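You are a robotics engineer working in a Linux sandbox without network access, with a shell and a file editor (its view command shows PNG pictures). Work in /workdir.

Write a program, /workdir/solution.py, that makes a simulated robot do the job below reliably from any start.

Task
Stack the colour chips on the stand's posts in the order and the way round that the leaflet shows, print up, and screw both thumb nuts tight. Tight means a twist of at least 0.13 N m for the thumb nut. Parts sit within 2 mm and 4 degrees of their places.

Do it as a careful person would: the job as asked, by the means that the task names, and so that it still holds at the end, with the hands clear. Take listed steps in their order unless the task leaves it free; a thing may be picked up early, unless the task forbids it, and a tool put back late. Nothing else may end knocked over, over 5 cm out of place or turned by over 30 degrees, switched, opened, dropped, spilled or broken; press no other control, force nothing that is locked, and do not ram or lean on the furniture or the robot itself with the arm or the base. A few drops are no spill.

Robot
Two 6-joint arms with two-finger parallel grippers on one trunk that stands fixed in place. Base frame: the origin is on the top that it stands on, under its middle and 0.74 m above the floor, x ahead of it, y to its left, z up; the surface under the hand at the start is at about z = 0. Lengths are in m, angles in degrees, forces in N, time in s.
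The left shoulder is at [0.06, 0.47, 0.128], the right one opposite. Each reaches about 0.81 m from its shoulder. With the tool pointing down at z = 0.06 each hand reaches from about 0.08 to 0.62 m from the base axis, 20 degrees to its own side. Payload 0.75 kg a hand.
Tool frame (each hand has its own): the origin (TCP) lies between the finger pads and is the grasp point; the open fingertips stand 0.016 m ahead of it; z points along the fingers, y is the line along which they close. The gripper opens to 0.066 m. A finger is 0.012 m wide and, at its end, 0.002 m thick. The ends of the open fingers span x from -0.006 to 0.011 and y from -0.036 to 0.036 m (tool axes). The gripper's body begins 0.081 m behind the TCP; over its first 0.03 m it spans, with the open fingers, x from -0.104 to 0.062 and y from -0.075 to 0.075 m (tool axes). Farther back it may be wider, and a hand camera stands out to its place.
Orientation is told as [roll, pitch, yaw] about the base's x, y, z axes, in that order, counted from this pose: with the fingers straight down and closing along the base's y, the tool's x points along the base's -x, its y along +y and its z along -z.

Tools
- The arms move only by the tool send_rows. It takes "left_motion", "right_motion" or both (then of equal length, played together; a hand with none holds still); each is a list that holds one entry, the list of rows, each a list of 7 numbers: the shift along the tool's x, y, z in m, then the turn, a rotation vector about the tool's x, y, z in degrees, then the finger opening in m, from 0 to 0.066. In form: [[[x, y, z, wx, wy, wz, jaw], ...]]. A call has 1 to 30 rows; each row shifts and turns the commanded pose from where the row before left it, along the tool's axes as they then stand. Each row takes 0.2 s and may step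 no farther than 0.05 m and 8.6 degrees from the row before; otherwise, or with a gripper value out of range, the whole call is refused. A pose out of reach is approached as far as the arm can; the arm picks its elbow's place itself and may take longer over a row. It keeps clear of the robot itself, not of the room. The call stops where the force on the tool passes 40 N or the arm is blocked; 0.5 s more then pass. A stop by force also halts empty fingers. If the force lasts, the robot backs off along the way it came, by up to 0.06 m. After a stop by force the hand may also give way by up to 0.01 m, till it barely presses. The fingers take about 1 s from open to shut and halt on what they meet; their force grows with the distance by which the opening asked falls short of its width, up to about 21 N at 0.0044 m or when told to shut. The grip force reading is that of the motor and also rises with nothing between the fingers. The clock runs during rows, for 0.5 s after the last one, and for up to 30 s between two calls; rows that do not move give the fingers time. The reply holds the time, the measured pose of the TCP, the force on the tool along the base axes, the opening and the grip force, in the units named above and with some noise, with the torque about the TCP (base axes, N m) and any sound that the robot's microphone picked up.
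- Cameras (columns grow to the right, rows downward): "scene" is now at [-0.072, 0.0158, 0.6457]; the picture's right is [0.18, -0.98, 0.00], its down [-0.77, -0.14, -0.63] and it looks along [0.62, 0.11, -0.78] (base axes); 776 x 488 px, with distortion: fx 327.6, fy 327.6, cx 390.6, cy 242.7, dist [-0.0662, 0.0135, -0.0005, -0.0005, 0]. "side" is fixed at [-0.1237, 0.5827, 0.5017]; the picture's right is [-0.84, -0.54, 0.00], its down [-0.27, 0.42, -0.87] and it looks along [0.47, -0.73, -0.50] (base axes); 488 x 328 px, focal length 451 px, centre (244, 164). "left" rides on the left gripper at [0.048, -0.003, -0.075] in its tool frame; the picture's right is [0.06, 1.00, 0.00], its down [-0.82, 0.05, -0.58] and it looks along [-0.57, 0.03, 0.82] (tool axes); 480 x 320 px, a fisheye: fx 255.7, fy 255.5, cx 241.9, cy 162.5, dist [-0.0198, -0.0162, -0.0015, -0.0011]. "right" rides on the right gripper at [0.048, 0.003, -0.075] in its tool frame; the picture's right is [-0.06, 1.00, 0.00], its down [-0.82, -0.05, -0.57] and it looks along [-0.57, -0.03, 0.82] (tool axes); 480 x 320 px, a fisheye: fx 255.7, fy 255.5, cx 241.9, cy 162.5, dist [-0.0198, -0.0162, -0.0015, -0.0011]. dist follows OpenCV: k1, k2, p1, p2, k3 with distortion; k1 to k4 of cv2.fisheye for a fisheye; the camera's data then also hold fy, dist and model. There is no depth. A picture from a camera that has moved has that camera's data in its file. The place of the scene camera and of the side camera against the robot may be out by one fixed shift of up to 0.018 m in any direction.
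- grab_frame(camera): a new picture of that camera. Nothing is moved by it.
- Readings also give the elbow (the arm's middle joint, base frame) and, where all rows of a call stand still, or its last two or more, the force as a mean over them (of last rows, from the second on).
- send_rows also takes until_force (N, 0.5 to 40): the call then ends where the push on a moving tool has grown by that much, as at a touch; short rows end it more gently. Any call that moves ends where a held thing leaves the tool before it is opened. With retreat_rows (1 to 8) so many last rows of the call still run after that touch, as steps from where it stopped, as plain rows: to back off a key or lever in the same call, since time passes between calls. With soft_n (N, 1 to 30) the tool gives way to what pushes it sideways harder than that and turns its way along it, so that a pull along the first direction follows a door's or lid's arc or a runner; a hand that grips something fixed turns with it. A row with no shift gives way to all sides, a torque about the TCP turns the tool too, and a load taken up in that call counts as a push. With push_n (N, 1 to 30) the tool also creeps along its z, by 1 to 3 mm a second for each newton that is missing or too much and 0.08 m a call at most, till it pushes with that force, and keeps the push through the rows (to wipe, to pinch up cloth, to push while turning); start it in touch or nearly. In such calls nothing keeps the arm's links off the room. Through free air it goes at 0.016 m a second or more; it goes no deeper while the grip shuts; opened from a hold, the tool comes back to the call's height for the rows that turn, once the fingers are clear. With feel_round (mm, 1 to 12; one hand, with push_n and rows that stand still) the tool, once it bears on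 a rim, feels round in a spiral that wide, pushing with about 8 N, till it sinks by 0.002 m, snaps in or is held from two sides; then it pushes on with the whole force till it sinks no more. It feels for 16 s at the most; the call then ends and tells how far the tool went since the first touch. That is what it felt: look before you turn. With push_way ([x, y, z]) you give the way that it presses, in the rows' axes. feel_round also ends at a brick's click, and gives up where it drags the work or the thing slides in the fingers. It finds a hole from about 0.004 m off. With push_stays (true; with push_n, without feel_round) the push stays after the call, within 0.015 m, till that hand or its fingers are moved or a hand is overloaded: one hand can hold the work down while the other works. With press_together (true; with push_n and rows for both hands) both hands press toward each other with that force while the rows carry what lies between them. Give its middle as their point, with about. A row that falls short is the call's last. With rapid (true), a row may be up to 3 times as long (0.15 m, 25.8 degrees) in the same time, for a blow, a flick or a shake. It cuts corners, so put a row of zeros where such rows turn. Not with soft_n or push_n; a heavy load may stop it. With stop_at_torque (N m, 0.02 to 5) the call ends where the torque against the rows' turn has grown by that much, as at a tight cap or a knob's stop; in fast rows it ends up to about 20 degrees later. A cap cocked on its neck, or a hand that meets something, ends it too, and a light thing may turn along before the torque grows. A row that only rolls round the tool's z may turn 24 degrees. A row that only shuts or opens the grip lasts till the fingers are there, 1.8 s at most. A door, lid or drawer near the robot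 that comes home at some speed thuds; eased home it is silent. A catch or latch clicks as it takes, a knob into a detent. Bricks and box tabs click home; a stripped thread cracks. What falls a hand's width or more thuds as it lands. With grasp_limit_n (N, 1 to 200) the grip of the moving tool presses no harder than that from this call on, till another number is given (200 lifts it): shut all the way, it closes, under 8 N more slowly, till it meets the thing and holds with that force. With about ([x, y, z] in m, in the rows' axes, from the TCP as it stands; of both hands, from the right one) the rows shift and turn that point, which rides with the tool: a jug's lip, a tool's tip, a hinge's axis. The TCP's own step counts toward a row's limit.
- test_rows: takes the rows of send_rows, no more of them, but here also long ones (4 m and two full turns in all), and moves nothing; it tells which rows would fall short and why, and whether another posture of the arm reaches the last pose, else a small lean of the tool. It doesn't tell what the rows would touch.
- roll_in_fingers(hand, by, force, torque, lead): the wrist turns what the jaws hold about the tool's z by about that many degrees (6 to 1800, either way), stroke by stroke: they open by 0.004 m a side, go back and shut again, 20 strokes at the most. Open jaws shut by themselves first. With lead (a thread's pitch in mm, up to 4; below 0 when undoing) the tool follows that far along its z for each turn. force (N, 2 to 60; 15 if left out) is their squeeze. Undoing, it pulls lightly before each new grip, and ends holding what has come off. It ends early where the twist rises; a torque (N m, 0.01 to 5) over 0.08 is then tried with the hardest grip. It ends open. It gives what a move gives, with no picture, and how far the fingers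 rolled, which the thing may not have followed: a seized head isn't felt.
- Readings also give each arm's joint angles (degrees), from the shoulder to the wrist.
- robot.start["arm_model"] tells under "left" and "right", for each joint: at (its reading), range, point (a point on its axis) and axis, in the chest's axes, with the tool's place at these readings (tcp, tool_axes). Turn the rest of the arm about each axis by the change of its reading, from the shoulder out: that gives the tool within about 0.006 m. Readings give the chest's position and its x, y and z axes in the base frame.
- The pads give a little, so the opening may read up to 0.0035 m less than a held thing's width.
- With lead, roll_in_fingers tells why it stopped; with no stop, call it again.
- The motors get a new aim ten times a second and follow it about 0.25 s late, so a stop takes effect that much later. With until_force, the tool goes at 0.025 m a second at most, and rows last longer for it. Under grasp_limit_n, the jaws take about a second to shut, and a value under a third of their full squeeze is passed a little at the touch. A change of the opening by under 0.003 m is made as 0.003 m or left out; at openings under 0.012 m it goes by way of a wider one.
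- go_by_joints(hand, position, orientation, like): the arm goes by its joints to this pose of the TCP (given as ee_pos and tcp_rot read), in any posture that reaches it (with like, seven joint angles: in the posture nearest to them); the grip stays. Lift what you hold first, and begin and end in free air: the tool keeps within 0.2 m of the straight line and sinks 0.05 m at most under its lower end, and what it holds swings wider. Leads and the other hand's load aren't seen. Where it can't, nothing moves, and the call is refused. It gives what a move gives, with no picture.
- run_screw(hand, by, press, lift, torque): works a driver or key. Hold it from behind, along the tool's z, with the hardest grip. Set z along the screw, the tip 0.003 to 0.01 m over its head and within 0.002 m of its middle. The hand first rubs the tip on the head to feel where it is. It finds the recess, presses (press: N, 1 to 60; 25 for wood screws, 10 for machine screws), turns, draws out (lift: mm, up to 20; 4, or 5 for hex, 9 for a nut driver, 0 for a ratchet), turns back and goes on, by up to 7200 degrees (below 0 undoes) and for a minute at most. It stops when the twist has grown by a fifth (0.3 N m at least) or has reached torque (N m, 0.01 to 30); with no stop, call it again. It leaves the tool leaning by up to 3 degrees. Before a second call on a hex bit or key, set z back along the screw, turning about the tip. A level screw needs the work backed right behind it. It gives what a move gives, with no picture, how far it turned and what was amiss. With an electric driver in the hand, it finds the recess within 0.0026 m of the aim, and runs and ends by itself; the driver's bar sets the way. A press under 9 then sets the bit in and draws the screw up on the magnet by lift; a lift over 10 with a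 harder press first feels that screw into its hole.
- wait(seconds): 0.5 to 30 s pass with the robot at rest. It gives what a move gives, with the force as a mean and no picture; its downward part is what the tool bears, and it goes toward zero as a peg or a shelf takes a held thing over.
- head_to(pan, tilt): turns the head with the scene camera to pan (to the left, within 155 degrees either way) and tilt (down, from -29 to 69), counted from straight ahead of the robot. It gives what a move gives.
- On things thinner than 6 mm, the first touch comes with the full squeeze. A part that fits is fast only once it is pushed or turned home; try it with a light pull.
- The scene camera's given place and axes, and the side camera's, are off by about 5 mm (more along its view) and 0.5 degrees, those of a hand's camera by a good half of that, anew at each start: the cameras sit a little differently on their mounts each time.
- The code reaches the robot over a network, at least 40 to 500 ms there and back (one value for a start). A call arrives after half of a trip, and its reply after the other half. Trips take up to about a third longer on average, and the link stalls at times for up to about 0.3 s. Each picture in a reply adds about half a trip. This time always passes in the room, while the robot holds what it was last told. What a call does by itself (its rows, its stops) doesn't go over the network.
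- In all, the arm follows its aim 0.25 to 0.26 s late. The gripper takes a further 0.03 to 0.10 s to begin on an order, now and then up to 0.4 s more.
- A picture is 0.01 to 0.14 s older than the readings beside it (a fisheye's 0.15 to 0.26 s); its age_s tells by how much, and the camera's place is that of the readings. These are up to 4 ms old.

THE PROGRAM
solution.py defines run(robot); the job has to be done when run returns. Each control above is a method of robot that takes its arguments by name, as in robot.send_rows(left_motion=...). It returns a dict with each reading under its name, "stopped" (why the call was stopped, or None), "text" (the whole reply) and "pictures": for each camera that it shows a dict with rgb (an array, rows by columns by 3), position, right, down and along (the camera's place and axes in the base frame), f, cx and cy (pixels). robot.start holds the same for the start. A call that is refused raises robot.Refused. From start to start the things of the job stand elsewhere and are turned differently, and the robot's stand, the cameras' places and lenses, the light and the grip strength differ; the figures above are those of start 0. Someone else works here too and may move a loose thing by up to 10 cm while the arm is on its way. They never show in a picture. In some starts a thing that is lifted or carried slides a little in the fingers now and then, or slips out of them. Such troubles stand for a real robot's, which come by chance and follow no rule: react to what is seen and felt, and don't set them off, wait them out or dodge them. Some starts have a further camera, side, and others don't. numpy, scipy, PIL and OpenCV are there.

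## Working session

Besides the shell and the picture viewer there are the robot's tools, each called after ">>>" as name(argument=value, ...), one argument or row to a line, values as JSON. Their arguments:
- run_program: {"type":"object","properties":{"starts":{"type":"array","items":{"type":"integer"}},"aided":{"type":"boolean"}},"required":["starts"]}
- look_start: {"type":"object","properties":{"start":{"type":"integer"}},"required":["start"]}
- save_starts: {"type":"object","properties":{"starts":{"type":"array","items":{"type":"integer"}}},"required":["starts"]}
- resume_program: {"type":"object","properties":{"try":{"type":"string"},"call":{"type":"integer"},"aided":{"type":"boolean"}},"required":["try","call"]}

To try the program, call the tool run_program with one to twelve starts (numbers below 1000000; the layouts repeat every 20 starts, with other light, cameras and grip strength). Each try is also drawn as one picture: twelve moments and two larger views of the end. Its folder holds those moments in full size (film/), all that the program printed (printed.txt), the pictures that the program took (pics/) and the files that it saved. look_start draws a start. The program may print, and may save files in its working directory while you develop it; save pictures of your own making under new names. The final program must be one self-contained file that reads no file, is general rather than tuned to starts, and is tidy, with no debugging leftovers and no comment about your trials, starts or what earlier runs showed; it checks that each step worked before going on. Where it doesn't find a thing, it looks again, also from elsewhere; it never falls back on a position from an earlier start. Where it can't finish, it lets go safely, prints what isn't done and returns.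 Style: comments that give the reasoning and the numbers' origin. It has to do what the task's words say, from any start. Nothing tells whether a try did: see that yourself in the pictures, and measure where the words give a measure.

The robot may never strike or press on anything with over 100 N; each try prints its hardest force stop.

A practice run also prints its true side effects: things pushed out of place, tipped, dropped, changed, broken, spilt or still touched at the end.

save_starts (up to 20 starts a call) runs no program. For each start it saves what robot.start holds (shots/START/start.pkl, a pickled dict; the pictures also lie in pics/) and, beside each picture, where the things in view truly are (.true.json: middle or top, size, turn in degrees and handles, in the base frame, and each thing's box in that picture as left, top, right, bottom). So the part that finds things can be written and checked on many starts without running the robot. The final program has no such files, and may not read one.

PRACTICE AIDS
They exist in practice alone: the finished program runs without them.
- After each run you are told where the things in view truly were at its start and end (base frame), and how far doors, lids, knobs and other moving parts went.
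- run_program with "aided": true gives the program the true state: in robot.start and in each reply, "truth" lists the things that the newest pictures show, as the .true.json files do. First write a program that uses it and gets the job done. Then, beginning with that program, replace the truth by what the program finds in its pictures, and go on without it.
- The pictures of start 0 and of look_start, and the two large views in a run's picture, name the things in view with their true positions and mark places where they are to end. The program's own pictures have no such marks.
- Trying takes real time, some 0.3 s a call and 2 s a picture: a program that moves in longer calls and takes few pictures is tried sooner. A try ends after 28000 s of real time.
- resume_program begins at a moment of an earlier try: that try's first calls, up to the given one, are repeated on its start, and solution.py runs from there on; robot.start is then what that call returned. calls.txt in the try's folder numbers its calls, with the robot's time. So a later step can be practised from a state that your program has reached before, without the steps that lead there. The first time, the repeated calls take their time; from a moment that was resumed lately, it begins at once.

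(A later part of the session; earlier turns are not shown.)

```bash
cd /workdir; cat src/0*.py src/1_geometry.py src/2_view.py
```

```text
import itertools

import cv2
import numpy as np
from scipy.optimize import least_squares, linear_sum_assignment
from scipy.spatial.transform import Rotation

MM = 0.001
DEG = np.pi / 180
TURN = 2 * np.pi


# ---------------------------------------------------------------- poses (4 x 4)

def pose(shift=(0, 0, 0), turn=(0, 0, 0)):
    T = np.eye(4)
    T[:3, :3] = cv2.Rodrigues(np.array(turn, float))[0]
    T[:3, 3] = shift
    return T


def inv(T):
    return np.linalg.inv(T)


def carry(T, points):
    return np.asarray(points, float) @ T[:3, :3].T + T[:3, 3]


def nudged(T, d):
    """T shifted by d[:3] and turned about its own origin by d[3:], both in the outer axes."""
    out = pose(T[:3, 3] + d[:3], d[3:])
    out[:3, :3] = out[:3, :3] @ T[:3, :3]
    return out


def gap(T, goal):
    """The d for which nudged(T, d) is goal."""
    turn = Rotation.from_matrix(goal[:3, :3] @ T[:3, :3].T).as_rotvec()
    return np.r_[goal[:3, 3] - T[:3, 3], turn]


def raised(T, dz):
    return pose((0, 0, dz)) @ T


def at_height(T, z):
    return raised(T, z - T[2, 3])


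def flat(x, y, z, yaw=0.0):
    return pose((x, y, z), (0, 0, yaw))


def yaw_of(T):
    return np.arctan2(T[1, 0], T[0, 0])


def tilt_of(T):
    return np.arccos(np.clip(T[2, 2], -1, 1))


def spread(x, y, z, roll, pitch, yaw):
    """Covariance of a pose from its standard deviations in mm and degrees."""
    return np.diag(np.r_[np.array([x, y, z]) * MM, np.array([roll, pitch, yaw]) * DEG] ** 2 + 1e-12)


FINGERS_DOWN = np.diag([-1.0, 1.0, -1.0, 1.0])
NUDGED = spread(2, 2, 0, 0, 0, 2)        # the doubt about a loose thing that has been touched


# ---------------------------------------------------------------- shapes of the kit
# Dimensions in mm, by photogrammetry of the parts. A chip's x points to its neck, the
# stand's x to the narrow end of its pedestal, and the board's x away from the robot.

class Shape:
    """Upright prisms: points on their rims to look for, and boxes that hide other things.

    A rim point holds x, y, its outward normal, two heights (that of the sharpest edge when the
    side wall faces the camera, NaN if there is none then, and when it faces away), and 1 if the
    picture is known to get lighter outward of it."""

    def __init__(self):
        self.rim = np.zeros((0, 7))
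        self.boxes = []

    def points(self, xy, normal, z, outward=0):
        z = np.broadcast_to(z, (len(xy), 2))
        self.rim = np.vstack([self.rim, np.c_[xy * MM, normal, z * MM, np.full(len(xy), outward)]])

    def line(self, a, b, z, step=2.0, outward=0):
        """An edge from a to b, with the material on its left, and its mirror image in y."""
        a, b = np.array(a, float), np.array(b, float)
        length = np.linalg.norm(b - a)
        n = max(2, round(length / step))
        xy = a + (np.arange(n)[:, None] + 0.5) / n * (b - a)
        normal = np.tile([b[1] - a[1], a[0] - b[0]], (n, 1)) / length
        for side in (1, -1):
            self.points(xy * (1, side), normal * (1, side), z, outward)

    def circle(self, x, radius, z, n, hole=False):
        angle = np.arange(n) * 2 * np.pi / n
        out = np.c_[np.cos(angle), np.sin(angle)]
        self.points(out * radius + (x, 0), -out if hole else out, z)

    def box(self, x, y, z):
        self.boxes.append(np.sort([x, y, z]).T * MM)


CHIP_WIDTH, CHIP_THICK = 42 * MM, 3.15 * MM
HOLES = np.array([[-31, 0, 0], [37, 0, 0]]) * MM         # a chip's origin is on its top face
POSTS = np.array([[-27, 0, 74], [41, 0, 74]]) * MM       # tips; heights count from the table
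SEAT_X = POSTS[0, 0] - HOLES[0, 0]                       # a stacked chip's middle on the stand
POST_TOP, PEDESTAL_TOP, RAIL_TOP, BOARD_TOP = 74 * MM, 30 * MM, 16 * MM, 8 * MM
BOARD_HALF = np.array([140, 335]) * MM
NUT_WIDTH, NUT_HEIGHT = 26 * MM, 14 * MM                 # a nut's origin is its middle
FREE_THREAD = 5.85 * TURN                                # a nut is on its seat after 6 turns
NUT_FOOT = np.array([[0, 0, -NUT_HEIGHT / 2]])
RACK_ROWS = (-65, 63)
RACK_PLACES = [flat(x * MM, y * MM, RAIL_TOP + CHIP_THICK)
               for x in RACK_ROWS for y in (-260, -186, -112, 112, 186, 260)]
CHIP_OUTLINE = [(-47, 16), (-45.5, 19.5), (-42, 21), (19.5, 21), (22, 19.5), (24, 17), (27, 10), (47, 10)]
CHIP_OUTLINE += [(x, -y) for x, y in reversed(CHIP_OUTLINE)]
# Rings round a nut, as radius and height: its top face, its knurled head and its collar.
NUT_HULL = np.array([(r * np.cos(a), r * np.sin(a), z) for a in np.arange(0, 360, 10) * DEG
                     for r, z in ((12.4, 7), (12.7, 6), (12.7, -2), (7, -7))]) * MM


def chip_shape():
    s = Shape()
    s.line((-47, 15), (-47, 0), 0)
    s.line((18, 21), (-41, 21), 0)
    s.line((26.2, 12), (24, 17), 0)
    s.line((45, 10), (29, 10), 0)
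    s.line((47, 0), (47, 7.5), 0, 1.5)
    for hole in HOLES:
        s.circle(hole[0] / MM, 3.5, 0, 14, hole=True)
    s.box((-47, 27), (-21, 21), (-3.1, 0))
    s.box((27, 47), (-10, 10), (-3.1, 0))
    return s


def stand_shape(chips=0, bottom=np.nan):
    """The stand with so many chips on it. Its edges are bevelled, so they show about a millimetre under
    the faces. The foot's bottom edge merges with its shadow and serves for a rough search only."""
    s = Shape()
    for a, b in (((-65, 41), (-65, 0)), ((61, 44.93), (-61, 44.93)), ((65, 0), (65, 41))):
        s.line(a, b, (bottom, 18.64), outward=1)
    s.box((-65, 65), (-45, 45), (8, 20))
    s.box((-39, 23), (-15, 15), (20, 30))
    s.box((23, 49), (-8, 8), (20, 30))
    for post in POSTS / MM:
        s.box((post[0] - 3, post[0] + 3), (-3, 3), (30, 74))
    if chips:
        z = (30, 30 + chips * CHIP_THICK / MM)
        s.box((-43, 31), (-21, 21), z)
        s.box((31, 51), (-10, 10), z)
    else:
        for a, b in (((-38.8, 13), (-38.8, 0)), ((21, 14.8), (-37, 14.8)), ((23, 10), (23, 14)),
                     ((47.5, 8), (25, 8)), ((49.1, 0), (49.1, 7))):
            s.line(a, b, 29.35)
    return s


def board_shape():
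    s = Shape()
    x, y = 139.85, 334.8
    for a, b in (((-x, 330), (-x, 0)), ((136, y), (-136, y)), ((x, 0), (x, 330))):
        s.line(a, b, (0.7, 7.3), 7)
    for rail in (row + dx for row in RACK_ROWS for dx in (-41, 27.95)):
        s.line((rail - 3, 283), (rail - 3, 89), 15.7, 4)
        s.line((rail + 3, 89), (rail + 3, 283), 15.7, 4)
        s.line((rail - 2, 87), (rail + 2, 87), 15.7, 1)
        s.line((rail + 2, 285), (rail - 2, 285), 15.7, 1)
        for side in (1, -1):
            s.box((rail - 3, rail + 3), (87 * side, 285 * side), (8, 16))
    s.box((-140, 140), (-335, 335), (0, 8))
    return s


def block_shape(half, z):
    s = Shape()
    s.box((-half, half), (-half, half), z)
    return s


CHIP, BOARD = chip_shape(), board_shape()
NUT, POLE = block_shape(13, (-7, 7)), block_shape(30, (0, 700))

# Edges of one finger in tool axes, y counted outward from its gripping face: the inner
# side, the tip and the outer side. They were triangulated from the hand cameras.
FINGER_EDGES = np.array([[[-20.5, 4.8, -44], [-1, 0, 15.9]], [[0.4, 0, 15.9], [4.5, 0, 16]],
                         [[8, 0.9, 16], [19.6, 9, -48.2]]]) * MM
FINGER_OUTLINE = np.array([[-30, 6, -70], [-20.5, 4.8, -44], [-1, 0, 16], [8, 1, 16], [19, 24, -36],
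                           [25, 32, -42], [25, 90, -42], [-30, 90, -70]]) * MM
PAD_X, TIP_Z = 2.4 * MM, 16 * MM                         # middle of a fingertip
TIPS = np.array([[PAD_X, 0, TIP_Z]])
WIDE_OPEN = 0.066


class Thing:
    def __init__(self, name, shape, T, doubt=None):
        self.name, self.shape, self.T = name, shape, T
        self.doubt = doubt        # covariance of T; None holds the thing fixed in a fit
        self.seen = 0             # rim points that were in view in the last fit
        self.match = 0.0          # share of them that lay on an edge of the picture


# ---------------------------------------------------------------- pictures

class View:
    """A picture, its lens, and the camera's pose T in the frame that the caller works in."""

    def __init__(self, picture):
        self.rgb = np.asarray(picture["rgb"]).astype(np.float32)
        axes = np.column_stack([picture["right"], picture["down"], picture["along"]])
        self.told = pose(picture["position"], Rotation.from_matrix(axes).as_rotvec())
        self.T = self.told
        self.focal = np.array([picture["f"], picture.get("fy", picture["f"])])
        self.centre = np.array([picture["cx"], picture["cy"]])
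        self.k = np.array(picture.get("dist", np.zeros(5)))
        self.fisheye = picture.get("model") == "fisheye"
        self.white = None         # the colour of a white thing, once the board has been found
        self.hidden = np.ones(self.rgb.shape[:2], np.uint8)
        self.hidden[4:-4, 4:-4] = 0
        if self.fisheye:          # the image circle ends about one focal length from the centre
            rows, columns = np.indices(self.hidden.shape)
            self.hidden[np.hypot(columns - self.centre[0], rows - self.centre[1]) > self.focal[0]] = 1

    def lens(self, Q):
        """Pixels of points that are given in the camera's axes."""
        k = self.k
        if self.fisheye:
            r = np.hypot(Q[..., 0], Q[..., 1]) + 1e-12
            t = np.minimum(np.arctan2(r, Q[..., 2]), 1.45)
            bent = t * np.polyval([k[3], k[2], k[1], k[0], 1], t * t)
            return Q[..., :2] * (bent / r)[..., None] * self.focal + self.centre
        depth = np.maximum(Q[..., 2], 0.05)
        x, y = Q[..., 0] / depth, Q[..., 1] / depth
        r2 = x * x + y * y
        gain = np.polyval([k[4], k[1], k[0], 1], r2)
        bent = [x * gain + 2 * k[2] * x * y + k[3] * (r2 + 2 * x * x),
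                y * gain + k[2] * (r2 + 2 * y * y) + 2 * k[3] * x * y]
        return np.stack(bent, -1) * self.focal + self.centre

    def project(self, X):
        return self.lens((X - self.T[:3, 3]) @ self.T[:3, :3])

    def across(self, X, tangent):
        """Pixels of edge points and the unit vectors across the edge there."""
        uv = self.project(X)
        along = self.project(X + 1e-4 * tangent) - uv
        along /= np.linalg.norm(along, axis=1, keepdims=True) + 1e-12
        return uv, np.c_[-along[:, 1], along[:, 0]]

    def sample(self, uv, image=None):
        uv = np.clip(uv, -10, 10000).astype(np.float32)
        return cv2.remap(self.rgb if image is None else image, uv[..., 0], uv[..., 1],
                         cv2.INTER_CUBIC, borderMode=cv2.BORDER_REPLICATE)

    def index(self, uv):
        rows, columns = self.hidden.shape
        return (np.clip(uv[..., 1] + 0.5, 0, rows - 1).astype(int),
                np.clip(uv[..., 0] + 0.5, 0, columns - 1).astype(int))

    def shows(self, uv):
        return self.hidden[self.index(uv)] == 0

    def hide(self, outline, margin=5):
        """Mark what lies inside a polygon in space as not to be looked at."""
        share = np.linspace(0, 1, 8)[:, None]
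        X = np.vstack([a + share * (b - a) for a, b in zip(outline, np.roll(outline, -1, 0))])
        uv = np.clip(self.project(X), -5000, 5000).round().astype(np.int32)
        cv2.fillPoly(self.hidden, [uv], 1)
        cv2.polylines(self.hidden, [uv], True, 1, 2 * margin)

    def nearest_edge(self, uv, normal, reach, image=None, outward=0):
        """Offset along each normal (px) of the strongest near edge, and its strength."""
        steps = np.arange(-reach - 1, reach + 1.01, 0.25)
        strip = np.atleast_3d(self.sample(uv[:, None] + steps[:, None] * normal[:, None], image))
        rise = strip[:, 4:] - strip[:, :-4]
        slope = np.linalg.norm(rise, axis=2) * (rise.sum(axis=2).T * outward >= 0).T
        before, here, after, steps = slope[:, :-4], slope[:, 2:-2], slope[:, 4:], steps[4:-4]
        peak = (here >= slope[:, 1:-3]) & (here >= slope[:, 3:-1]) & (here > np.maximum(before, after))
        best = np.argmax(here * peak * np.exp(-0.6 * (steps / reach) ** 2), axis=1)
        a, b, c, found = (x[np.arange(len(uv)), best] for x in (before, here, after, peak))
        return steps[best] + np.clip(0.25 * (a - c) / (a - 2 * b + c - 1e-6), -0.3, 0.3), b * found


def rim_points(thing, eye):
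    """A thing's rim points as they show from the point eye, and their tangents."""
    rim = thing.shape.rim
    eye = carry(inv(thing.T), eye)
    facing = np.sum((eye[:2] - rim[:, :2]) * rim[:, 2:4], axis=1) > 0.08 * eye[2]     # by more than a sliver
    points = np.c_[rim[:, :2], np.where(facing, rim[:, 4], rim[:, 5])]
    tangents = np.c_[-rim[:, 3], rim[:, 2], np.zeros(len(rim))]
    return carry(thing.T, points), tangents @ thing.T[:3, :3].T


def unblocked(X, eye, things, owner=None):
    """Which of the points X no thing's box hides from eye, with 1.5 mm to spare."""
    clear = np.ones(len(X), bool)
    spare = np.array([1.5, 1.5, 0]) * MM
    for number, thing in enumerate(things):
        back = inv(thing.T)
        start = carry(back, X)
        way = carry(back, eye) - start + 1e-12
        for low, high in thing.shape.boxes:
            a, b = (low - spare - start) / way, (high + spare - start) / way
            enter, leave = np.minimum(a, b).max(axis=1), np.maximum(a, b).min(axis=1)
            hit = (leave > enter) & (leave > 0.002)
            if owner is not None:                    # a rim lies on its own box
                hit &= (owner != number) | (enter > 0)
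            clear &= ~hit
    return clear


def visible_rims(view, things, blockers=()):
    eye = view.T[:3, 3]
    rims = [rim_points(thing, eye) for thing in things]
    X, tangent = (np.vstack(part) for part in zip(*rims))
    owner = np.repeat(np.arange(len(things)), [len(rim[0]) for rim in rims])
    outward = np.concatenate([thing.shape.rim[:, 6] for thing in things])
    uv, normal = view.across(np.nan_to_num(X), tangent)
    keep = np.flatnonzero(view.shows(uv) & np.isfinite(X[:, 2]))
    keep = keep[unblocked(X[keep], eye, list(things) + list(blockers), owner[keep])]
    return X[keep], uv[keep], normal[keep], owner[keep], outward[keep]


def pose_slopes(view, X, normal, origin):
    """How far (px) each edge point moves across its edge when nudged about origin."""
    uv = view.project(X)
    G = np.column_stack([np.sum((view.project(X + step) - uv) * normal, axis=1)
                         for step in 1e-6 * np.eye(3)]) / 1e-6
    return np.c_[G, np.cross(X - origin, G)]


EDGE_STRENGTH = 9.0     # grey levels a pixel: above the cameras' grain
EDGE_NOISE = 0.5        # px; single edges are better, but neighbours share their errors


def fit(view, things, view_doubt=None, reaches=(6, 4, 2.5, 1.5, 1.5), blockers=(), image=None):
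    """Move the camera and the things, as far as their doubts allow, till their rims lie on
    the picture's edges. Returns the covariances that remain, the camera's first."""
    bodies = [view] + list(things)
    doubts = [view_doubt] + [thing.doubt for thing in things]
    free = [i for i, doubt in enumerate(doubts) if doubt is not None]
    before = [body.T for body in bodies]
    prior = np.zeros((6 * len(free),) * 2)
    for j, i in enumerate(free):
        prior[6 * j:6 * j + 6, 6 * j:6 * j + 6] = inv(doubts[i])
    information = prior
    for thing in things:
        thing.seen, thing.match = 0, 0.0
    for reach in reaches:
        X, uv, normal, owner, outward = visible_rims(view, things, blockers)
        if len(X) < 10:
            break
        offset, strength = view.nearest_edge(uv, normal, reach, image, outward)
        J = np.zeros((len(X), len(prior)))
        for j, i in enumerate(free):
            mine = owner == i - 1 if i else slice(None)
            slopes = pose_slopes(view, X[mine], normal[mine], bodies[i].T[:3, 3])
            J[mine, 6 * j:6 * j + 6] = slopes if i else -slopes
        trust = (strength > EDGE_STRENGTH) * np.minimum(strength / (4 * EDGE_STRENGTH), 1)
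        back = np.concatenate([gap(bodies[i].T, before[i]) for i in free])
        step = np.zeros(len(prior))
        for width in reach / np.array([1.5, 2.5, 4, 4, 4]):      # Cauchy weights, ever stricter
            weight = trust / (1 + ((offset - J @ step) / width) ** 2) / EDGE_NOISE ** 2
            information = (J.T * weight) @ J + prior
            step = np.linalg.solve(information, (J.T * weight) @ offset + prior @ back)
        for j, i in enumerate(free):
            bodies[i].T = nudged(bodies[i].T, step[6 * j:6 * j + 6])
        on_edge = (strength > EDGE_STRENGTH) & (np.abs(offset - J @ step) < 0.7)
        for number, thing in enumerate(things):
            thing.seen = int(np.sum(owner == number))
            thing.match = np.sum(on_edge[owner == number]) / max(thing.seen, 1)
    left = inv(information)
    for j, i in enumerate(free):
        doubts[i] = left[6 * j:6 * j + 6, 6 * j:6 * j + 6]
    return doubts


def overall_match(things):
    return sum(t.match * t.seen for t in things) / max(sum(t.seen for t in things), 1)


def swing_onto(view, things, span, blockers=()):
    """First guesses for a fit: the camera turned, within span, so that most rims meet edges."""
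    X, _, normal, *_ = visible_rims(view, things, blockers)
    stride = len(X) // 300 + 1
    X, normal = X[::stride], normal[::stride]
    soft = cv2.GaussianBlur(view.rgb, (0, 0), 2.5)
    gx, gy = cv2.Sobel(soft, -1, 1, 0) / 8, cv2.Sobel(soft, -1, 0, 1) / 8
    angles = np.arange(-span, span + 1e-6, DEG)
    turns = np.stack(np.meshgrid(angles, angles, angles[::2]), -1).reshape(-1, 3)
    axes = view.T[:3, :3] @ Rotation.from_rotvec(turns).as_matrix()
    at = view.index(view.lens((X - view.T[:3, 3]) @ axes))
    slope = np.linalg.norm(gx[at] * normal[:, :1] + gy[at] * normal[:, 1:], axis=2)
    score = (np.minimum(slope, 10) * (view.hidden[at] == 0)).sum(axis=1)
    guesses = []
    for _ in range(3):
        best = turns[np.argmax(score)]
        guesses.append(view.T @ pose(turn=best))
        score[np.linalg.norm(turns - best, axis=1) < 2.5 * DEG] = 0
    return guessescat: 'src/0*.py': No such file or directory
```

```bash
cd /workdir; cat src/3_find.py
```

```text
# ---------------------------------------------------------------- finding things anywhere

class Plan:
    """A picture resampled onto the x-y plane of the pose T, where shapes have their true size."""

    def __init__(self, view, T, half, pixel=2 * MM):
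        self.T, self.pixel = T, pixel
        x, y = np.meshgrid(*(np.arange(-h, h, pixel) for h in half))
        self.xy = np.dstack([x, y])
        self.points = carry(T, np.dstack([x, y, 0 * x]))
        uv = view.project(self.points)
        self.rgb, self.shown = np.maximum(view.sample(uv), 0), view.shows(uv)

    def stencil(self, polygon, yaw, radius):
        """A polygon (mm) drawn about the middle of a square image."""
        n = int(radius * MM / self.pixel) + 1
        corners = np.array(polygon) @ flat(0, 0, 0, yaw)[:2, :2].T * MM / self.pixel + n
        image = np.zeros((2 * n + 1,) * 2, np.uint8)
        cv2.fillPoly(image, [(corners * 16).round().astype(np.int32)], 1, shift=4)
        return image

    def search(self, likeness, outline, yaws, band=8):
        """The best poses of an outline (mm) with likeness 1 in a band inside it and 0 in a band outside,
        one for each yaw, as (score, pose), the best first. What is hidden counts for nothing."""
        image = np.where(self.shown, likeness - 0.5, 0).astype(np.float32)
        radius = np.linalg.norm(outline, axis=1).max() + band
        brush = cv2.getStructuringElement(cv2.MORPH_ELLIPSE, (2 * int(band * MM / self.pixel) + 1,) * 2)
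        found = []
        for yaw in yaws:
            whole = self.stencil(outline, yaw, radius)
            inside, around = whole - cv2.erode(whole, brush), cv2.dilate(whole, brush) - whole
            score = cv2.filter2D(image, -1, inside / inside.sum() - around / around.sum(),
                                 borderType=cv2.BORDER_CONSTANT)
            best = np.unravel_index(np.argmax(score), score.shape)
            found.append((score[best], self.T @ flat(*self.xy[best], 0, yaw)))
        return sorted(found, key=lambda item: -item[0])


def rectangle(x, y):
    return [(-x, -y), (x, -y), (x, y), (-x, y)]


# Colours as shares of white, the medians over all cameras. The board serves as a grey card.
CHIP_COLOURS = {
    "black": (0.17, 0.16, 0.16), "blue": (0.20, 0.33, 0.84), "brown": (0.55, 0.28, 0.17),
    "green": (0.33, 0.70, 0.23), "orange": (1.07, 0.60, 0.15), "pink": (1.06, 0.70, 0.88),
    "purple": (0.57, 0.28, 0.79), "red": (0.80, 0.18, 0.17), "teal": (0.18, 0.69, 0.73),
    "white": (1.09, 1.08, 1.12), "yellow": (1.05, 0.92, 0.15)}
BOARD_GREY, STAND_GREY, RAIL_WOOD = (0.47, 0.47, 0.50), (0.31, 0.31, 0.31), (0.88, 0.73, 0.56)
SCENE_DOUBT = spread(12, 12, 12, 0.7, 0.7, 0.7)      # its mount's play and its fixed shift together


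def white_of(view):
    plan = Plan(view, flat(0, 0, BOARD_TOP), BOARD_HALF, 5 * MM)
    return np.median(plan.rgb[plan.shown], axis=0) / BOARD_GREY


def colour_gaps(rgb, colours):
    """Distances to the colours, allowing for light that is a quarter dimmer or a fifth brighter."""
    gaps = []
    for colour in np.array(list(colours)):
        light = np.clip(rgb @ colour / (colour @ colour), 0.75, 1.2)
        gaps.append(np.linalg.norm(rgb - light[..., None] * colour, axis=-1))
    return np.array(gaps)


def has_colour(rgb, name):
    colours = [*CHIP_COLOURS.values(), BOARD_GREY, STAND_GREY, RAIL_WOOD]
    return colour_gaps(rgb, colours).argmin(axis=0) == list(CHIP_COLOURS).index(name)


def colour_share(view, chip):
    """How much of the chip's face, where the chip is thought to be, shows its colour."""
    face = Plan(view, chip.T @ flat(-12 * MM, 0, 0), (31 * MM, 18 * MM))
    return np.sum(has_colour(face.rgb / view.white, chip.name) & face.shown) / max(face.shown.sum(), 1)


def is_there(view, chip):
    """Whether the last fit saw the chip. Gloss and shade may rob it of most of its colour, and a dark
    ground of half of its edges, but not both at once."""
    return chip.seen > 40 and chip.match > 0.4 and chip.match * colour_share(view, chip) > 0.13


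def find_board(view):
    """The board's pose in the base frame, from the scene camera: a dark plate on a light table."""
    plan = Plan(view, flat(0.35, 0, BOARD_TOP), (0.4, 0.75), 4 * MM)
    grey = plan.rgb.min(axis=2)
    dark = np.clip(2 - 2 * grey / np.percentile(grey[plan.shown], 90), 0, 1)      # half as light
    score, T = plan.search(dark, rectangle(*BOARD_HALF / MM), np.arange(-40, 41, 2) * DEG, 16)[0]
    board = Thing("board", BOARD, at_height(T, 0), spread(10, 10, 0, 0, 0, 2))
    fit(view, [board], SCENE_DOUBT, (5, 4, 3, 2, 1.5, 1.5))
    if score < 0.2 or board.match < 0.45:
        return None
    view.T = inv(board.T) @ view.T
    view.white = white_of(view)
    return board.T


def find_stand(view, chips):
    """The stand is darker than the board, and its white lettering marks the wide end."""
    plan = Plan(view, flat(0, 0, 0.016), BOARD_HALF)
    dark = np.clip(2 - 2 * (plan.rgb / view.white / BOARD_GREY).max(axis=2), 0, 1)
    score, T = plan.search(dark, rectangle(66, 45), np.arange(0, 180, 4) * DEG)[0]

    def lettering(T):
        strips = [Plan(view, at_height(T, 0.02) @ flat(-0.054, y, 0), (0.007, 0.008), MM) for y in (-0.027, 0.027)]
        return min(strip.rgb.std() for strip in strips)

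    T = max(T, T @ flat(0, 0, 0, np.pi), key=lettering)
    stand = Thing("stand", stand_shape(chips, bottom=10), at_height(T, 0), spread(4, 4, 0, 0, 0, 4))
    fit(view, [stand], None, (4, 2.5, 1.5, 1.5))
    return stand if score > 0.1 and stand.match > 0.4 else None


def find_chip(view, name, middle, half, heights):
    """The chip of that colour within half of middle, at any yaw and near one of the heights."""
    found = []
    for z in heights:
        plan = Plan(view, flat(*middle, z), half)
        found += plan.search(has_colour(plan.rgb / view.white, name), CHIP_OUTLINE, np.arange(0, 360, 6) * DEG)[:3]
    # The scene camera is too far off to tell height and tilt.
    doubt = spread(4, 4, 6, 10, 10, 4) if view.fisheye else spread(4, 4, 0, 0, 0, 4)
    chips = [Thing(name, CHIP, T, doubt) for score, T in found if score > 0.4]
    for chip in chips:
        fit(view, [chip], None, (8, 6, 4, 2.5, 1.5, 1.5) if view.fisheye else (2.5, 1.5, 1.5))
    return max(chips, key=lambda chip: chip.match * chip.seen, default=None)


def fit_held_chip(view, chip):
    """Where the chip sits in the fingers (all in tool axes). Tells whether it matched."""
    image = view.rgb
    if np.ptp(CHIP_COLOURS[chip.name]) > 0.2:        # gloss on the bevel is white, so mute white
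        image = 2 * view.rgb - 1.6 * view.rgb.mean(axis=2, keepdims=True)
    before, tries = chip.T, []
    chip.doubt = spread(2, 0.7, 1.5, 2, 3, 1.5)
    for slid in (False, True):
        chip.T = slid_chip(view, chip.name, before) if slid else before
        fit(view, [chip], None, (5, 4, 2.5, 1.5, 1.5), image=image)
        tries.append((chip.match, chip.T))
    chip.match, T = max(tries, key=lambda item: item[0])
    chip.T = T if chip.match > 0.5 else before
    return chip.match > 0.5


def slid_chip(view, name, T):
    """A chip can slide along the pads and swing between them. Of such poses near T, this is the
    one with most of the chip's colour 1.5 mm inside its rim and least of it 1.5 mm outside."""
    face = cv2.GaussianBlur(has_colour(view.rgb / view.white, name) - 0.5, (0, 0), 2) * (view.hidden == 0)
    rim = np.c_[CHIP.rim[:, :2], CHIP.rim[:, 4]]
    out = np.c_[CHIP.rim[:, 2:4], np.zeros(len(rim))] * 1.5 * MM
    slides = np.array([(x, 0, z) for x in range(-20, 21) for z in range(-8, 9)]) * MM
    found = []
    for swing in np.arange(-40, 41, 2) * DEG:
        swung = nudged(T, np.r_[0, 0, 0, 0, swing, 0])
        inside, outside = (face[view.index(view.project(carry(swung, X) + slides[:, None]))].sum(axis=1)
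                           for X in (rim - out, rim + out))
        best = np.argmax(inside - outside)
        found.append((inside[best] - outside[best], pose(slides[best]) @ swung))
    return max(found, key=lambda item: item[0])[1]


def brass_mask(view, plan):
    def morphed(mask, operation, width):
        brush = cv2.getStructuringElement(cv2.MORPH_ELLIPSE, (int(width * MM / plan.pixel) | 1,) * 2)
        return cv2.morphologyEx(mask.astype(np.uint8), operation, brush)

    red, green, blue = cv2.split(plan.rgb / view.white)
    # In light and in shade, brass has under three quarters as much blue as red and green.
    brass = (blue < 0.77 * (red + green) / 2 - 0.03) & (green > 0.48 * red) & (green < 1.15 * red)
    glare = morphed(brass, cv2.MORPH_CLOSE, 24) & (plan.rgb.max(axis=2) > 235)
    # Close the gaps between the knurls, and drop the rails, whose wood is yellowish too.
    return morphed(morphed(brass | glare, cv2.MORPH_CLOSE, 3), cv2.MORPH_OPEN, 9)


def brass_patches(view, plan):
    """Outlines (in the plan's x and y) of the brass-coloured patches that have a nut's size."""
    patches = []
    for contour in cv2.findContours(brass_mask(view, plan), cv2.RETR_EXTERNAL, cv2.CHAIN_APPROX_NONE)[0]:
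        short, long = np.sort(cv2.minAreaRect(contour)[1]) * plan.pixel / NUT_WIDTH
        if short > 0.35 and 0.75 < long < 1.8:
            patches.append(plan.xy[contour[:, 0, 1], contour[:, 0, 0]])
    return patches


def find_nuts(view, middle, half):
    plan = Plan(view, flat(*middle, 0.012), half, MM)
    return [plan.T @ flat(*patch.mean(axis=0), 0) for patch in brass_patches(view, plan)]


COMPASS = np.array([(np.cos(a), np.sin(a)) for a in np.arange(0, 360, 15) * DEG]).T


def nut_silhouette(view, T):
    """The eye and how far the nut near T reaches each way, as seen against the plane of T."""
    plan = Plan(view, T, (0.04, 0.04), 0.3 * MM)
    patches = [p for p in brass_patches(view, plan) if np.linalg.norm(p.mean(axis=0)) < 0.016]
    return (T, view.T[:3, 3], (patches[0] @ COMPASS).max(axis=0)) if patches else None


def fit_nut(silhouettes, guess, free):
    """The nut's pose that explains the silhouettes, changed only in the parts of a nudge that free
    lists, and its misfit: about 1 when they are met to 0.4 mm."""
    basis = np.diag([MM] * 3 + [DEG] * 3)[free]

    def misfits(d):
        hull, out = carry(nudged(guess, d @ basis), NUT_HULL), []
        for T, eye, reach in silhouettes:
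            X, eye = carry(inv(T), hull), carry(inv(T), eye)
            cast = eye[:2] + (X - eye)[:, :2] * eye[2] / (eye[2] - X[:, 2:])
            out.append(((cast @ COMPASS).max(axis=0) - reach) / (0.4 * MM))
        return np.concatenate(out)

    best = least_squares(misfits, np.zeros(len(free)), loss="soft_l1", max_nfev=30, ftol=1e-3)
    return 2 * best.cost / len(best.fun), nudged(guess, best.x @ basis)


def resting(T, ground):
    """A nut's pose T, brought down onto the height ground."""
    return raised(T, ground - carry(T, NUT_HULL)[:, 2].min())


def follow_nut(view, nut):
    """Shift the nut, level, onto its silhouette. Tells whether it has one."""
    silhouette = nut_silhouette(view, flat(*nut.T[:3, 3]))
    if silhouette:
        nut.T = fit_nut([silhouette], nut.T, [0, 1])[1]
    return silhouette is not None


def nut_pose(silhouettes, ground_at):
    """The misfit and pose of the best of the ways in which a nut can rest: upright, on its head,
    on its side, or tipped by 35 degrees onto the rims of its collar and its head."""
    middle = fit_nut(silhouettes, silhouettes[0][0], [0, 1, 2])[1]
    grounds = {ground_at(middle @ flat(*way * 8 * MM, 0)) for way in COMPASS.T[::6]}    # it may be at an edge
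    fits = []
    for tilt, yaw in [(0, 0), (180, 0)] + [(tilt, yaw) for tilt in (35, 90) for yaw in (0, 90, 180, 270)]:
        guess = middle @ flat(0, 0, 0, yaw * DEG) @ pose(turn=(0, -tilt * DEG, 0))
        free = [0, 1, 5] if tilt % 180 else [0, 1]
        fits += [fit_nut(silhouettes, resting(guess, ground), free) for ground in grounds]
    nut_pose.fits = fits
    return min(fits, key=lambda item: item[0])


# The leaflet: an A3 sheet that leans back behind the board, with 5 x 3 panels under a title.
# Places in mm from a panel's upper left corner; each step's chip hovers over the stand.
PANEL_PITCH = np.array([80.5, 88.7])
PANEL_STAND = [(3, 67), (35, 84), (76, 59), (56, 50), (56, 30), (16, 38), (20, 56)]
PANEL_CHIPS = [(36, 39.5 - 0.55 * step) for step in range(11)]      # higher as the stack grows
PANEL_PAPER = (27, 16)


def read_leaflet(view):
    """The chips' colours in the order of panels 2 to 12, or None."""
    pixel = 2.5
    corners = np.array([(column, row) for row in range(3) for column in range(5)]) * PANEL_PITCH + (0, 28)
    ink = np.zeros((int(295 / pixel), int(403 / pixel)), np.float32)
    title, top_view = [(5, 6), (287, 6), (287, 24), (5, 24)], np.add(rectangle(23, 34), (40, 48))
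    drawings = [corner + PANEL_STAND for corner in (*corners[:13], corners[13] - (0, 10))]
    for polygon in drawings + [corners[14] + top_view, title]:
        cv2.fillPoly(ink, [np.int32(np.multiply(polygon, 16 / pixel))], 1, shift=4)
    upright = pose(turn=Rotation.from_euler("xz", (-118, -90), degrees=True).as_rotvec())
    found = []
    for x in np.arange(0.16, 0.37, 0.015):
        for yaw in np.arange(-12, 13, 2) * DEG:
            plan = Plan(view, flat(x, 0, 0.133, yaw) @ upright, (0.45, 0.18), pixel * MM)
            score = -cv2.matchTemplate(plan.rgb.min(axis=2), ink, cv2.TM_CCOEFF_NORMED)
            best = np.unravel_index(np.argmax(score), score.shape)
            found.append((score[best], plan.T @ flat(*plan.xy[best], 0)))
    score, sheet = max(found, key=lambda item: item[0])

    def colour_at(place):
        patch = Plan(view, sheet @ flat(*place * MM, 0), (7 * MM, 4 * MM), MM)
        return np.median(patch.rgb, axis=(0, 1))

    printed = np.array([colour_at(corner + chip) / colour_at(corner + PANEL_PAPER)
                        for corner, chip in zip(corners[1:], PANEL_CHIPS)])
    gaps = colour_gaps(printed * 1.1, CHIP_COLOURS.values()).T      # paper is as light as the white chip
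    steps, colours = linear_sum_assignment(gaps)
    if score < 0.5 or gaps[steps, colours].max() > 0.3:
        return None
    return [list(CHIP_COLOURS)[i] for i in colours]
```

```bash
cd /workdir; cat src/4_arm.py
```

```text
# ---------------------------------------------------------------- arms

class Trouble(Exception):
    """A step did not work; the caller looks again or gives up."""


SHOULDER, WRIST = np.eye(6)[[1, 5]]
# How far each joint's aim can lead it before it breaks loose (from single-joint ramps).
FRICTION = np.array([0.22, 1.05, 0.7, 0.45, 0.55, 0.42]) * DEG
WIGGLE = FRICTION * (1.6, -1.6, -1.6, 2.6, 1.8, 1.8)       # the first swing is upward
WRIST_STIFFNESS = 0.14 / DEG       # N m; the slope of the torque reading, without that reading's noise
STRETCHED = 11 * DEG         # the elbow's reading when the arm is straight
ROLL_END = 160 * DEG         # the last joint stops at 175 degrees either way
TRAVEL_Z = 0.115             # the fingertips then pass 25 mm over the posts


def steps_for(way, shift, turn):
    return int(max(np.linalg.norm(way[:3]) / shift, np.linalg.norm(way[3:]) / turn)) + 1


def row_pose(row):
    return pose(row[:3], row[3:6] * DEG)


class Chain:
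    """An arm's kinematics as its motors know them (robot.start["arm_model"])."""

    def __init__(self, start, hand):
        model = start["arm_model"][hand]
        self.used = [i for i, axis in enumerate(model["axis"]) if np.any(axis)]
        chest = np.array([0, 0, start["chest position"][2]])
        self.home = np.radians(model["at"])[self.used]
        self.limits = np.radians(model["range"])[self.used]
        self.points = np.array(model["point"])[self.used] + chest
        self.axes = np.array(model["axis"])[self.used]
        self.axes /= np.linalg.norm(self.axes, axis=1, keepdims=True)
        turn = Rotation.from_matrix(np.transpose(model["tool_axes"])).as_rotvec()
        self.tool = pose(model["tcp"] + chest, turn)

    def forward(self, q):
        """The tool's pose and its Jacobian."""
        T, axes, points = np.eye(4), [], []
        for axis, point, angle in zip(self.axes, self.points, q - self.home):
            axes.append(T[:3, :3] @ axis)
            points.append(carry(T, point))
            joint = pose(point, axis * angle)
            joint[:3, 3] -= joint[:3, :3] @ point
            T = T @ joint
        T = T @ self.tool
        return T, np.c_[np.cross(axes, T[:3, 3] - points), axes].T


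class Arm:
    """Moves one hand to poses in the board's frame.

    The readings are off by some millimetres and degrees. A Kalman filter learns that error
    from the hand's pictures; its state is a shift and turn of the base (0:6), the joints'
    offsets (6:12), a shift and turn of the tool (12:18) and the sag of shoulder and elbow."""

    def __init__(self, robot, hand):
        self.robot, self.hand = robot, hand
        self.side = 1 if hand == "left" else -1
        self.chain = Chain(robot.start, hand)
        self.base = np.eye(4)                    # the robot's base in the board's frame
        self.error = np.zeros(20)
        self.doubt = np.diag(np.r_[np.zeros(6), np.array([1, 1, 1, 2, 2, 3]) * DEG,
                                   np.array([0.5, 0.5, 3]) * MM, [0.5 * DEG] * 3, [1.5 * DEG] * 2] ** 2)
        self.command = self.chain.tool           # the commanded pose, where the next row starts
        self.was_stopped = False
        self.sag = np.array([0, -0.2, -0.1, 0.1, 0, 0]) * DEG      # command less angle, at rest
        self.jaw = WIDE_OPEN
        self.held = None                         # a Thing whose pose is in tool axes
        self.read(robot.start)
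        self.told_mounts = [inv(self.reading) @ View(robot.start["pictures"][hand]).told]
        self.mount = self.told_mounts[0]         # the camera's true pose in tool axes
        self.last_look = self.q
        self.white = None                        # as this hand's camera sees it

    def rebase(self, base):
        self.base = base
        self.doubt[:6, :6] += spread(10, 10, 10, 0.7, 0.7, 0.7)      # as far as the scene camera can tell

    def read(self, reply):
        """Joint angles from all the readings: the place is told to 0.1 mm, angles to 0.1 degree."""
        turn = Rotation.from_euler("xyz", reply[self.hand + "_tcp_rot"], degrees=True)
        self.reading = pose(reply[self.hand + "_ee_pos"], turn.as_rotvec()) @ FINGERS_DOWN
        self.q = self.joints_at(self.reading, np.radians(reply[self.hand + "_joint angles"])[self.chain.used])
        self.opening = reply[self.hand + "_opening"]
        self.reply = reply

    def joints_at(self, reading, near):
        for _ in range(3):
            T, J = self.chain.forward(near)
            near = near + np.linalg.solve(J.T @ J + 1e-6 * np.eye(6), J.T @ gap(T, reading))
        return near

    def model(self, q):
        """The tool's true pose for motor angles q, its Jacobian, and its slopes in the state."""
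        e = self.error
        lever = self.chain.forward(q)[1][2, 1:3]
        T, J = self.chain.forward(q + e[6:12] + np.r_[0, lever * e[18:], 0, 0, 0])
        base = nudged(self.base, e[:6])
        T = base @ T @ pose(e[12:15], e[15:18])
        J = np.kron(np.eye(2), base[:3, :3]) @ J
        by_base = np.eye(6)
        by_base[:3, 3:] = np.cross(T[:3, 3] - base[:3, 3], np.eye(3))
        return T, J, np.c_[by_base, J, np.kron(np.eye(2), T[:3, :3]), J[:, 1:3] * lever]

    @property
    def aim(self):
        return self.joints_at(self.command, self.q)

    @property
    def tool(self):
        return self.model(self.q)[0]

    def solve(self, goal, q=None):
        """Joint angles for a pose, near q or else with the elbow up, or None."""
        if q is None:
            T = inv(self.base) @ goal @ FINGERS_DOWN
            x, y = (T[:3, 3] - self.chain.points[0])[:2]
            swing = np.arctan2(y, x)
            q = np.array([swing, 30 * DEG, 70 * DEG, 0, 80 * DEG, yaw_of(flat(0, 0, 0, swing - yaw_of(T)))])
        low, high = self.chain.limits[:, 0] + 3 * DEG, self.chain.limits[:, 1] - 3 * DEG
        low[2] = STRETCHED + 6 * DEG
        for _ in range(20):
            T, J, _ = self.model(q)
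            miss = gap(T, goal)
            if np.abs(miss).max() < 1e-5:
                return q
            step = np.linalg.solve(J.T @ J + 1e-6 * np.eye(6), J.T @ miss)
            q = np.clip(q + step / max(1, np.abs(step).max() / 0.5), low, high)
        return None

    def reaches(self, goal):
        """Whether goal and the place over it leave the elbow and the wrist room for corrections."""
        for T in (at_height(goal, TRAVEL_Z), goal):
            q = self.solve(T)
            if q is None or q[2] < STRETCHED + 25 * DEG or abs(q[5]) > ROLL_END:
                return False
        return True

    # -- looking

    def picture(self):
        """A picture in tool axes with the fingers masked."""
        view = View(self.robot.grab_frame(camera=self.hand)["pictures"][self.hand])
        # The picture's own pose is fresher than the last reading, as the joints creep.
        self.told_mounts.append(inv(self.reading) @ view.told)
        first = self.told_mounts[0]
        told_mount = nudged(first, np.median([gap(first, m) for m in self.told_mounts[-40:]], axis=0))
        self.q = self.joints_at(view.told @ inv(told_mount), self.q)
        view.T, view.white = self.mount, self.white
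        for side in (1, -1):
            view.hide((FINGER_OUTLINE + (0, self.opening / 2, 0)) * (1, side, 1))
        return view

    def find_mount(self):
        """Where the camera truly sits, from the outline of the open fingers."""
        view = self.picture()
        dark = 40 * np.log(np.minimum(view.rgb.max(axis=2), 80) + 10)   # mutes the background
        X, tangent = [], []
        for side in (1, -1):
            for (a, b), n in zip((FINGER_EDGES + (0, self.opening / 2, 0)) * (1, side, 1), (24, 8, 24)):
                X.extend(a + np.linspace(0.05, 0.93, n)[:, None] * (b - a))
                tangent.extend([b - a] * n)
        X, tangent = np.array(X), np.array(tangent)
        results = []
        for dz in (0, 6 * MM, -6 * MM):
            view.T = self.mount @ pose((0, 0, dz))
            for reach in (16, 12, 8, 6, 4, 3, 2, 2):
                uv, normal = view.across(X, tangent)
                offset, strength = view.nearest_edge(uv, normal, reach, dark)
                J = -pose_slopes(view, X, normal, view.T[:3, 3])[:, :3]
                weight = (strength > 4) / (1 + (3 * offset / reach) ** 2)
                step = np.linalg.solve((J.T * weight) @ J + 1e5 * np.eye(3), (J.T * weight) @ offset)
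                view.T = pose(step) @ view.T
            results.append((np.mean((strength > 4) & (np.abs(offset) < 0.8)), view.T))
        match, mount = max(results, key=lambda result: result[0])
        if match > 0.5:
            self.mount = mount
        return match > 0.5

    def locate(self, view, things):
        """Fit a picture from this hand to the things and learn the arm's error from it.
        The view is left in the board's frame. Tells whether the picture matched."""
        # What the model leaves out grows with the way from the last picture.
        way = min(np.abs(self.q - self.last_look).max() / (15 * DEG), 1)
        base_and_wrist = np.ix_([0, 1, 2, 9, 10, 11], [0, 1, 2, 9, 10, 11])
        self.doubt[base_and_wrist] += spread(*[0.15 + 0.5 * way] * 3, *[0.03 + 0.12 * way] * 3)
        self.last_look = self.q
        tool, _, H = self.model(self.q)
        expected = tool @ self.mount
        H[:3] += np.cross(H[3:].T, expected[:3, 3] - tool[:3, 3]).T
        S = H @ self.doubt @ H.T
        poses = [thing.T for thing in things]

        def attempt(guess, doubt, reaches):
            view.T = guess
            for thing, T in zip(things, poses):
                thing.T = T
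            left = fit(view, things, doubt, reaches, self.blockers(guess))
            return overall_match(things), view.T, left

        match, _, left = attempt(expected, S, (6, 4, 2.5, 1.5, 1.5))
        if match < 0.5 or np.trace(S[3:, 3:]) > (2 * DEG) ** 2:
            view.T, loose = expected, S + spread(5, 5, 5, 3, 3, 3)
            guesses = [expected] + swing_onto(view, things, 9 * DEG, self.blockers(expected))
            best = max((attempt(g, loose, (12, 9, 6, 4, 2.5)) for g in guesses), key=lambda a: a[0])
            match, _, left = attempt(best[1], loose, (4, 2.5, 1.5, 1.5))
            if match < 0.4:
                view.T = expected
                for thing, T in zip(things, poses):
                    thing.T = T
                return False
        gain = self.doubt @ H.T @ inv(S)
        for _ in range(3):                       # the first correction is too big to be linear
            self.error += gain @ gap(self.tool @ self.mount, view.T)
        self.doubt -= gain @ (S - left[0]) @ gain.T
        for thing, T, doubt in zip(things, poses, left[1:]):
            # A jump of three deviations, or a glimpse of one edge, is more likely a neighbour's edge.
            if np.linalg.norm(gap(T, thing.T)[:3]) > 6 * MM:
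                thing.match = 0.0
            if thing.seen < 55 or thing.match < 0.55:
                thing.T = T
            elif doubt is not None:
                thing.doubt = doubt + spread(0.05, 0.05, 0, 0, 0, 0.04)
        return True

    def blockers(self, camera):
        if self.held is None:
            return []
        return [Thing(self.held.name, self.held.shape, camera @ inv(self.mount) @ self.held.T)]

    # -- moving

    def call(self, control, **arguments):
        """Run one of the robot's controls. Any stop is trouble."""
        try:
            self.read(control(**arguments))
        except self.robot.Refused as refusal:
            raise Trouble("a move was refused: %s" % refusal)
        stop = self.reply["stopped"] or ("out of reach" if "out of reach" in self.reply["text"] else "")
        if stop:
            self.command, self.was_stopped = self.reading, True      # it goes on from about where it stands
            raise Trouble("the %s hand: %s" % (self.hand, stop))

    def send(self, rows, **options):
        for first in range(0, len(rows), 30):
            part = np.array(rows[first:first + 30])
            self.jaw = part[-1, 6]
            self.call(self.robot.send_rows, **{self.hand + "_motion": [part.tolist()]}, **options)
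            for row in part:
                self.command = self.command @ row_pose(row)

    def restart(self):
        """After a stop the command is known only roughly. Naming a pose outright makes it exact again."""
        if self.was_stopped:
            self.command, self.was_stopped = self.reading, False
            told = {"position": "_ee_pos", "orientation": "_tcp_rot", "like": "_joint angles"}
            self.call(self.robot.go_by_joints, hand=self.hand,
                      **{name: list(self.reply[self.hand + key]) for name, key in told.items()})

    def play(self, path, jaws=None):
        """Aim the joints at each set of angles in path in turn, with one row each where a row may
        go that far. The robot rounds the rows, so each one makes up for the rounding of the last."""
        rows, command, last = [], self.command, self.aim
        for q, jaw in zip(path, np.broadcast_to(self.jaw if jaws is None else jaws, len(path))):
            n = steps_for(gap(command, self.chain.forward(q)[0]), 0.048, 8.2 * DEG)
            for last in np.linspace(last, q, n + 1)[1:]:
                step = gap(np.eye(4), inv(command) @ self.chain.forward(last)[0])
                rows.append(np.r_[step[:3].round(4), (step[3:] / DEG).round(2), jaw])
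                command = command @ row_pose(rows[-1])
        self.send(rows)

    def path_through(self, goals, step):
        """Joint angles along straight lines. The last joint is turned apart from the others,
        since the short way round may lead through its stop."""
        path = [self.q]
        for goal in goals:
            start, end = path[-1], self.solve(goal)
            if end is None:
                raise Trouble("out of the %s hand's reach" % self.hand)
            q = start * (1 - WRIST)
            T = self.model(q)[0]
            way = gap(T, self.model(end * (1 - WRIST))[0])
            n = max(steps_for(way, step, 7 * DEG), int(abs(end[5] - start[5]) / (7 * DEG)))
            for share in np.arange(1, n + 1) / n:
                q = self.solve(nudged(T, way * share), q)
                if q is None:
                    raise Trouble("the way is out of the %s hand's reach" % self.hand)
                path.append(q * (1 - WRIST) + (start + (end - start) * share) * WRIST)

    def go(self, *goals, step=0.03, jaw=None):
        """Move through the goals, with each joint's aim ahead of it by most of its friction."""
        path = self.path_through(goals, step)
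        aims = path[1:] + self.sag + 0.7 * FRICTION * np.tanh(np.diff(path, axis=0) / (0.05 * DEG))
        self.play([*aims, aims[-1]], jaw)

    def poise(self, goal, height, jaw=None):
        """Come to rest that high over goal, so that the shoulder alone can take the tool there.
        A fading wiggle that starts wider than the friction leaves each joint on its aim."""
        q = self.solve(goal)
        if q is None:
            raise Trouble("out of the %s hand's reach" % self.hand)
        over = self.model(q + SHOULDER * height / self.model(q)[1][2, 1])[0]
        path = self.path_through([over], 0.02)[1:] + self.sag
        self.play([*path, *(path[-1] + WIGGLE * (-1) ** i * (1 - i / 18) for i in range(19))], jaw)
        self.sag += 0.3 * (self.aim - self.q - self.sag)

    def miss(self, goal, points):
        """By how much the points (tool axes) will miss their places when the shoulder lowers them."""
        tool, J, _ = self.model(self.q)
        landing = self.model(self.q + SHOULDER * (goal[2, 3] - tool[2, 3]) / J[2, 1])[0]
        return np.linalg.norm((carry(landing, points) - carry(goal, points))[:, :2], axis=1).max()

    def lower(self, z, within=1.5 * MM, press=0.7 * DEG):
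        """Lower the tool to height z by the shoulder, while friction holds the other joints.
        The aim gets no more than press beyond the friction. Tells whether the tool got there."""
        for attempt in range(5):
            tool, J, _ = self.model(self.q)
            lead = self.aim[1] - self.q[1] - self.sag[1]
            if tool[2, 3] < z + within or lead > FRICTION[1] + press - 0.15 * DEG:
                break
            way = (z - tool[2, 3]) / J[2, 1]
            way = min(way, FRICTION[1] + press - lead) if attempt else way + 0.7 * FRICTION[1] - lead
            n = int(abs(way) / (0.4 * DEG)) + 1
            self.play([self.aim + SHOULDER * way * min(i / n, 1) for i in range(1, n + 2)])
        return self.tool[2, 3] < z + within

    def rise(self):
        """Straight up to the height for travel, the first centimetres slowly."""
        if self.tool[2, 3] < TRAVEL_Z - 0.01:
            self.go(at_height(self.tool, TRAVEL_Z), step=0.012)

    def grip(self, jaw):
        """Stop pushing on anything, then set the fingers."""
        self.play([self.q + self.sag] * 3, [self.jaw, jaw, jaw])

    def roll(self, angle, jaw, **options):
        """Set the fingers, then turn the last joint alone; a row may roll 24 degrees.
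        Returns the torque that its motor is left with."""
        n = int(abs(angle) / (23 * DEG)) + 1
        turns = [0] * int(jaw != self.jaw) + [round(angle / n / DEG, 2)] * n + [0]
        self.send([(0, 0, 0, 0, 0, turn, jaw) for turn in turns], **options)
        return WRIST_STIFFNESS * (self.aim[5] - self.q[5])
```

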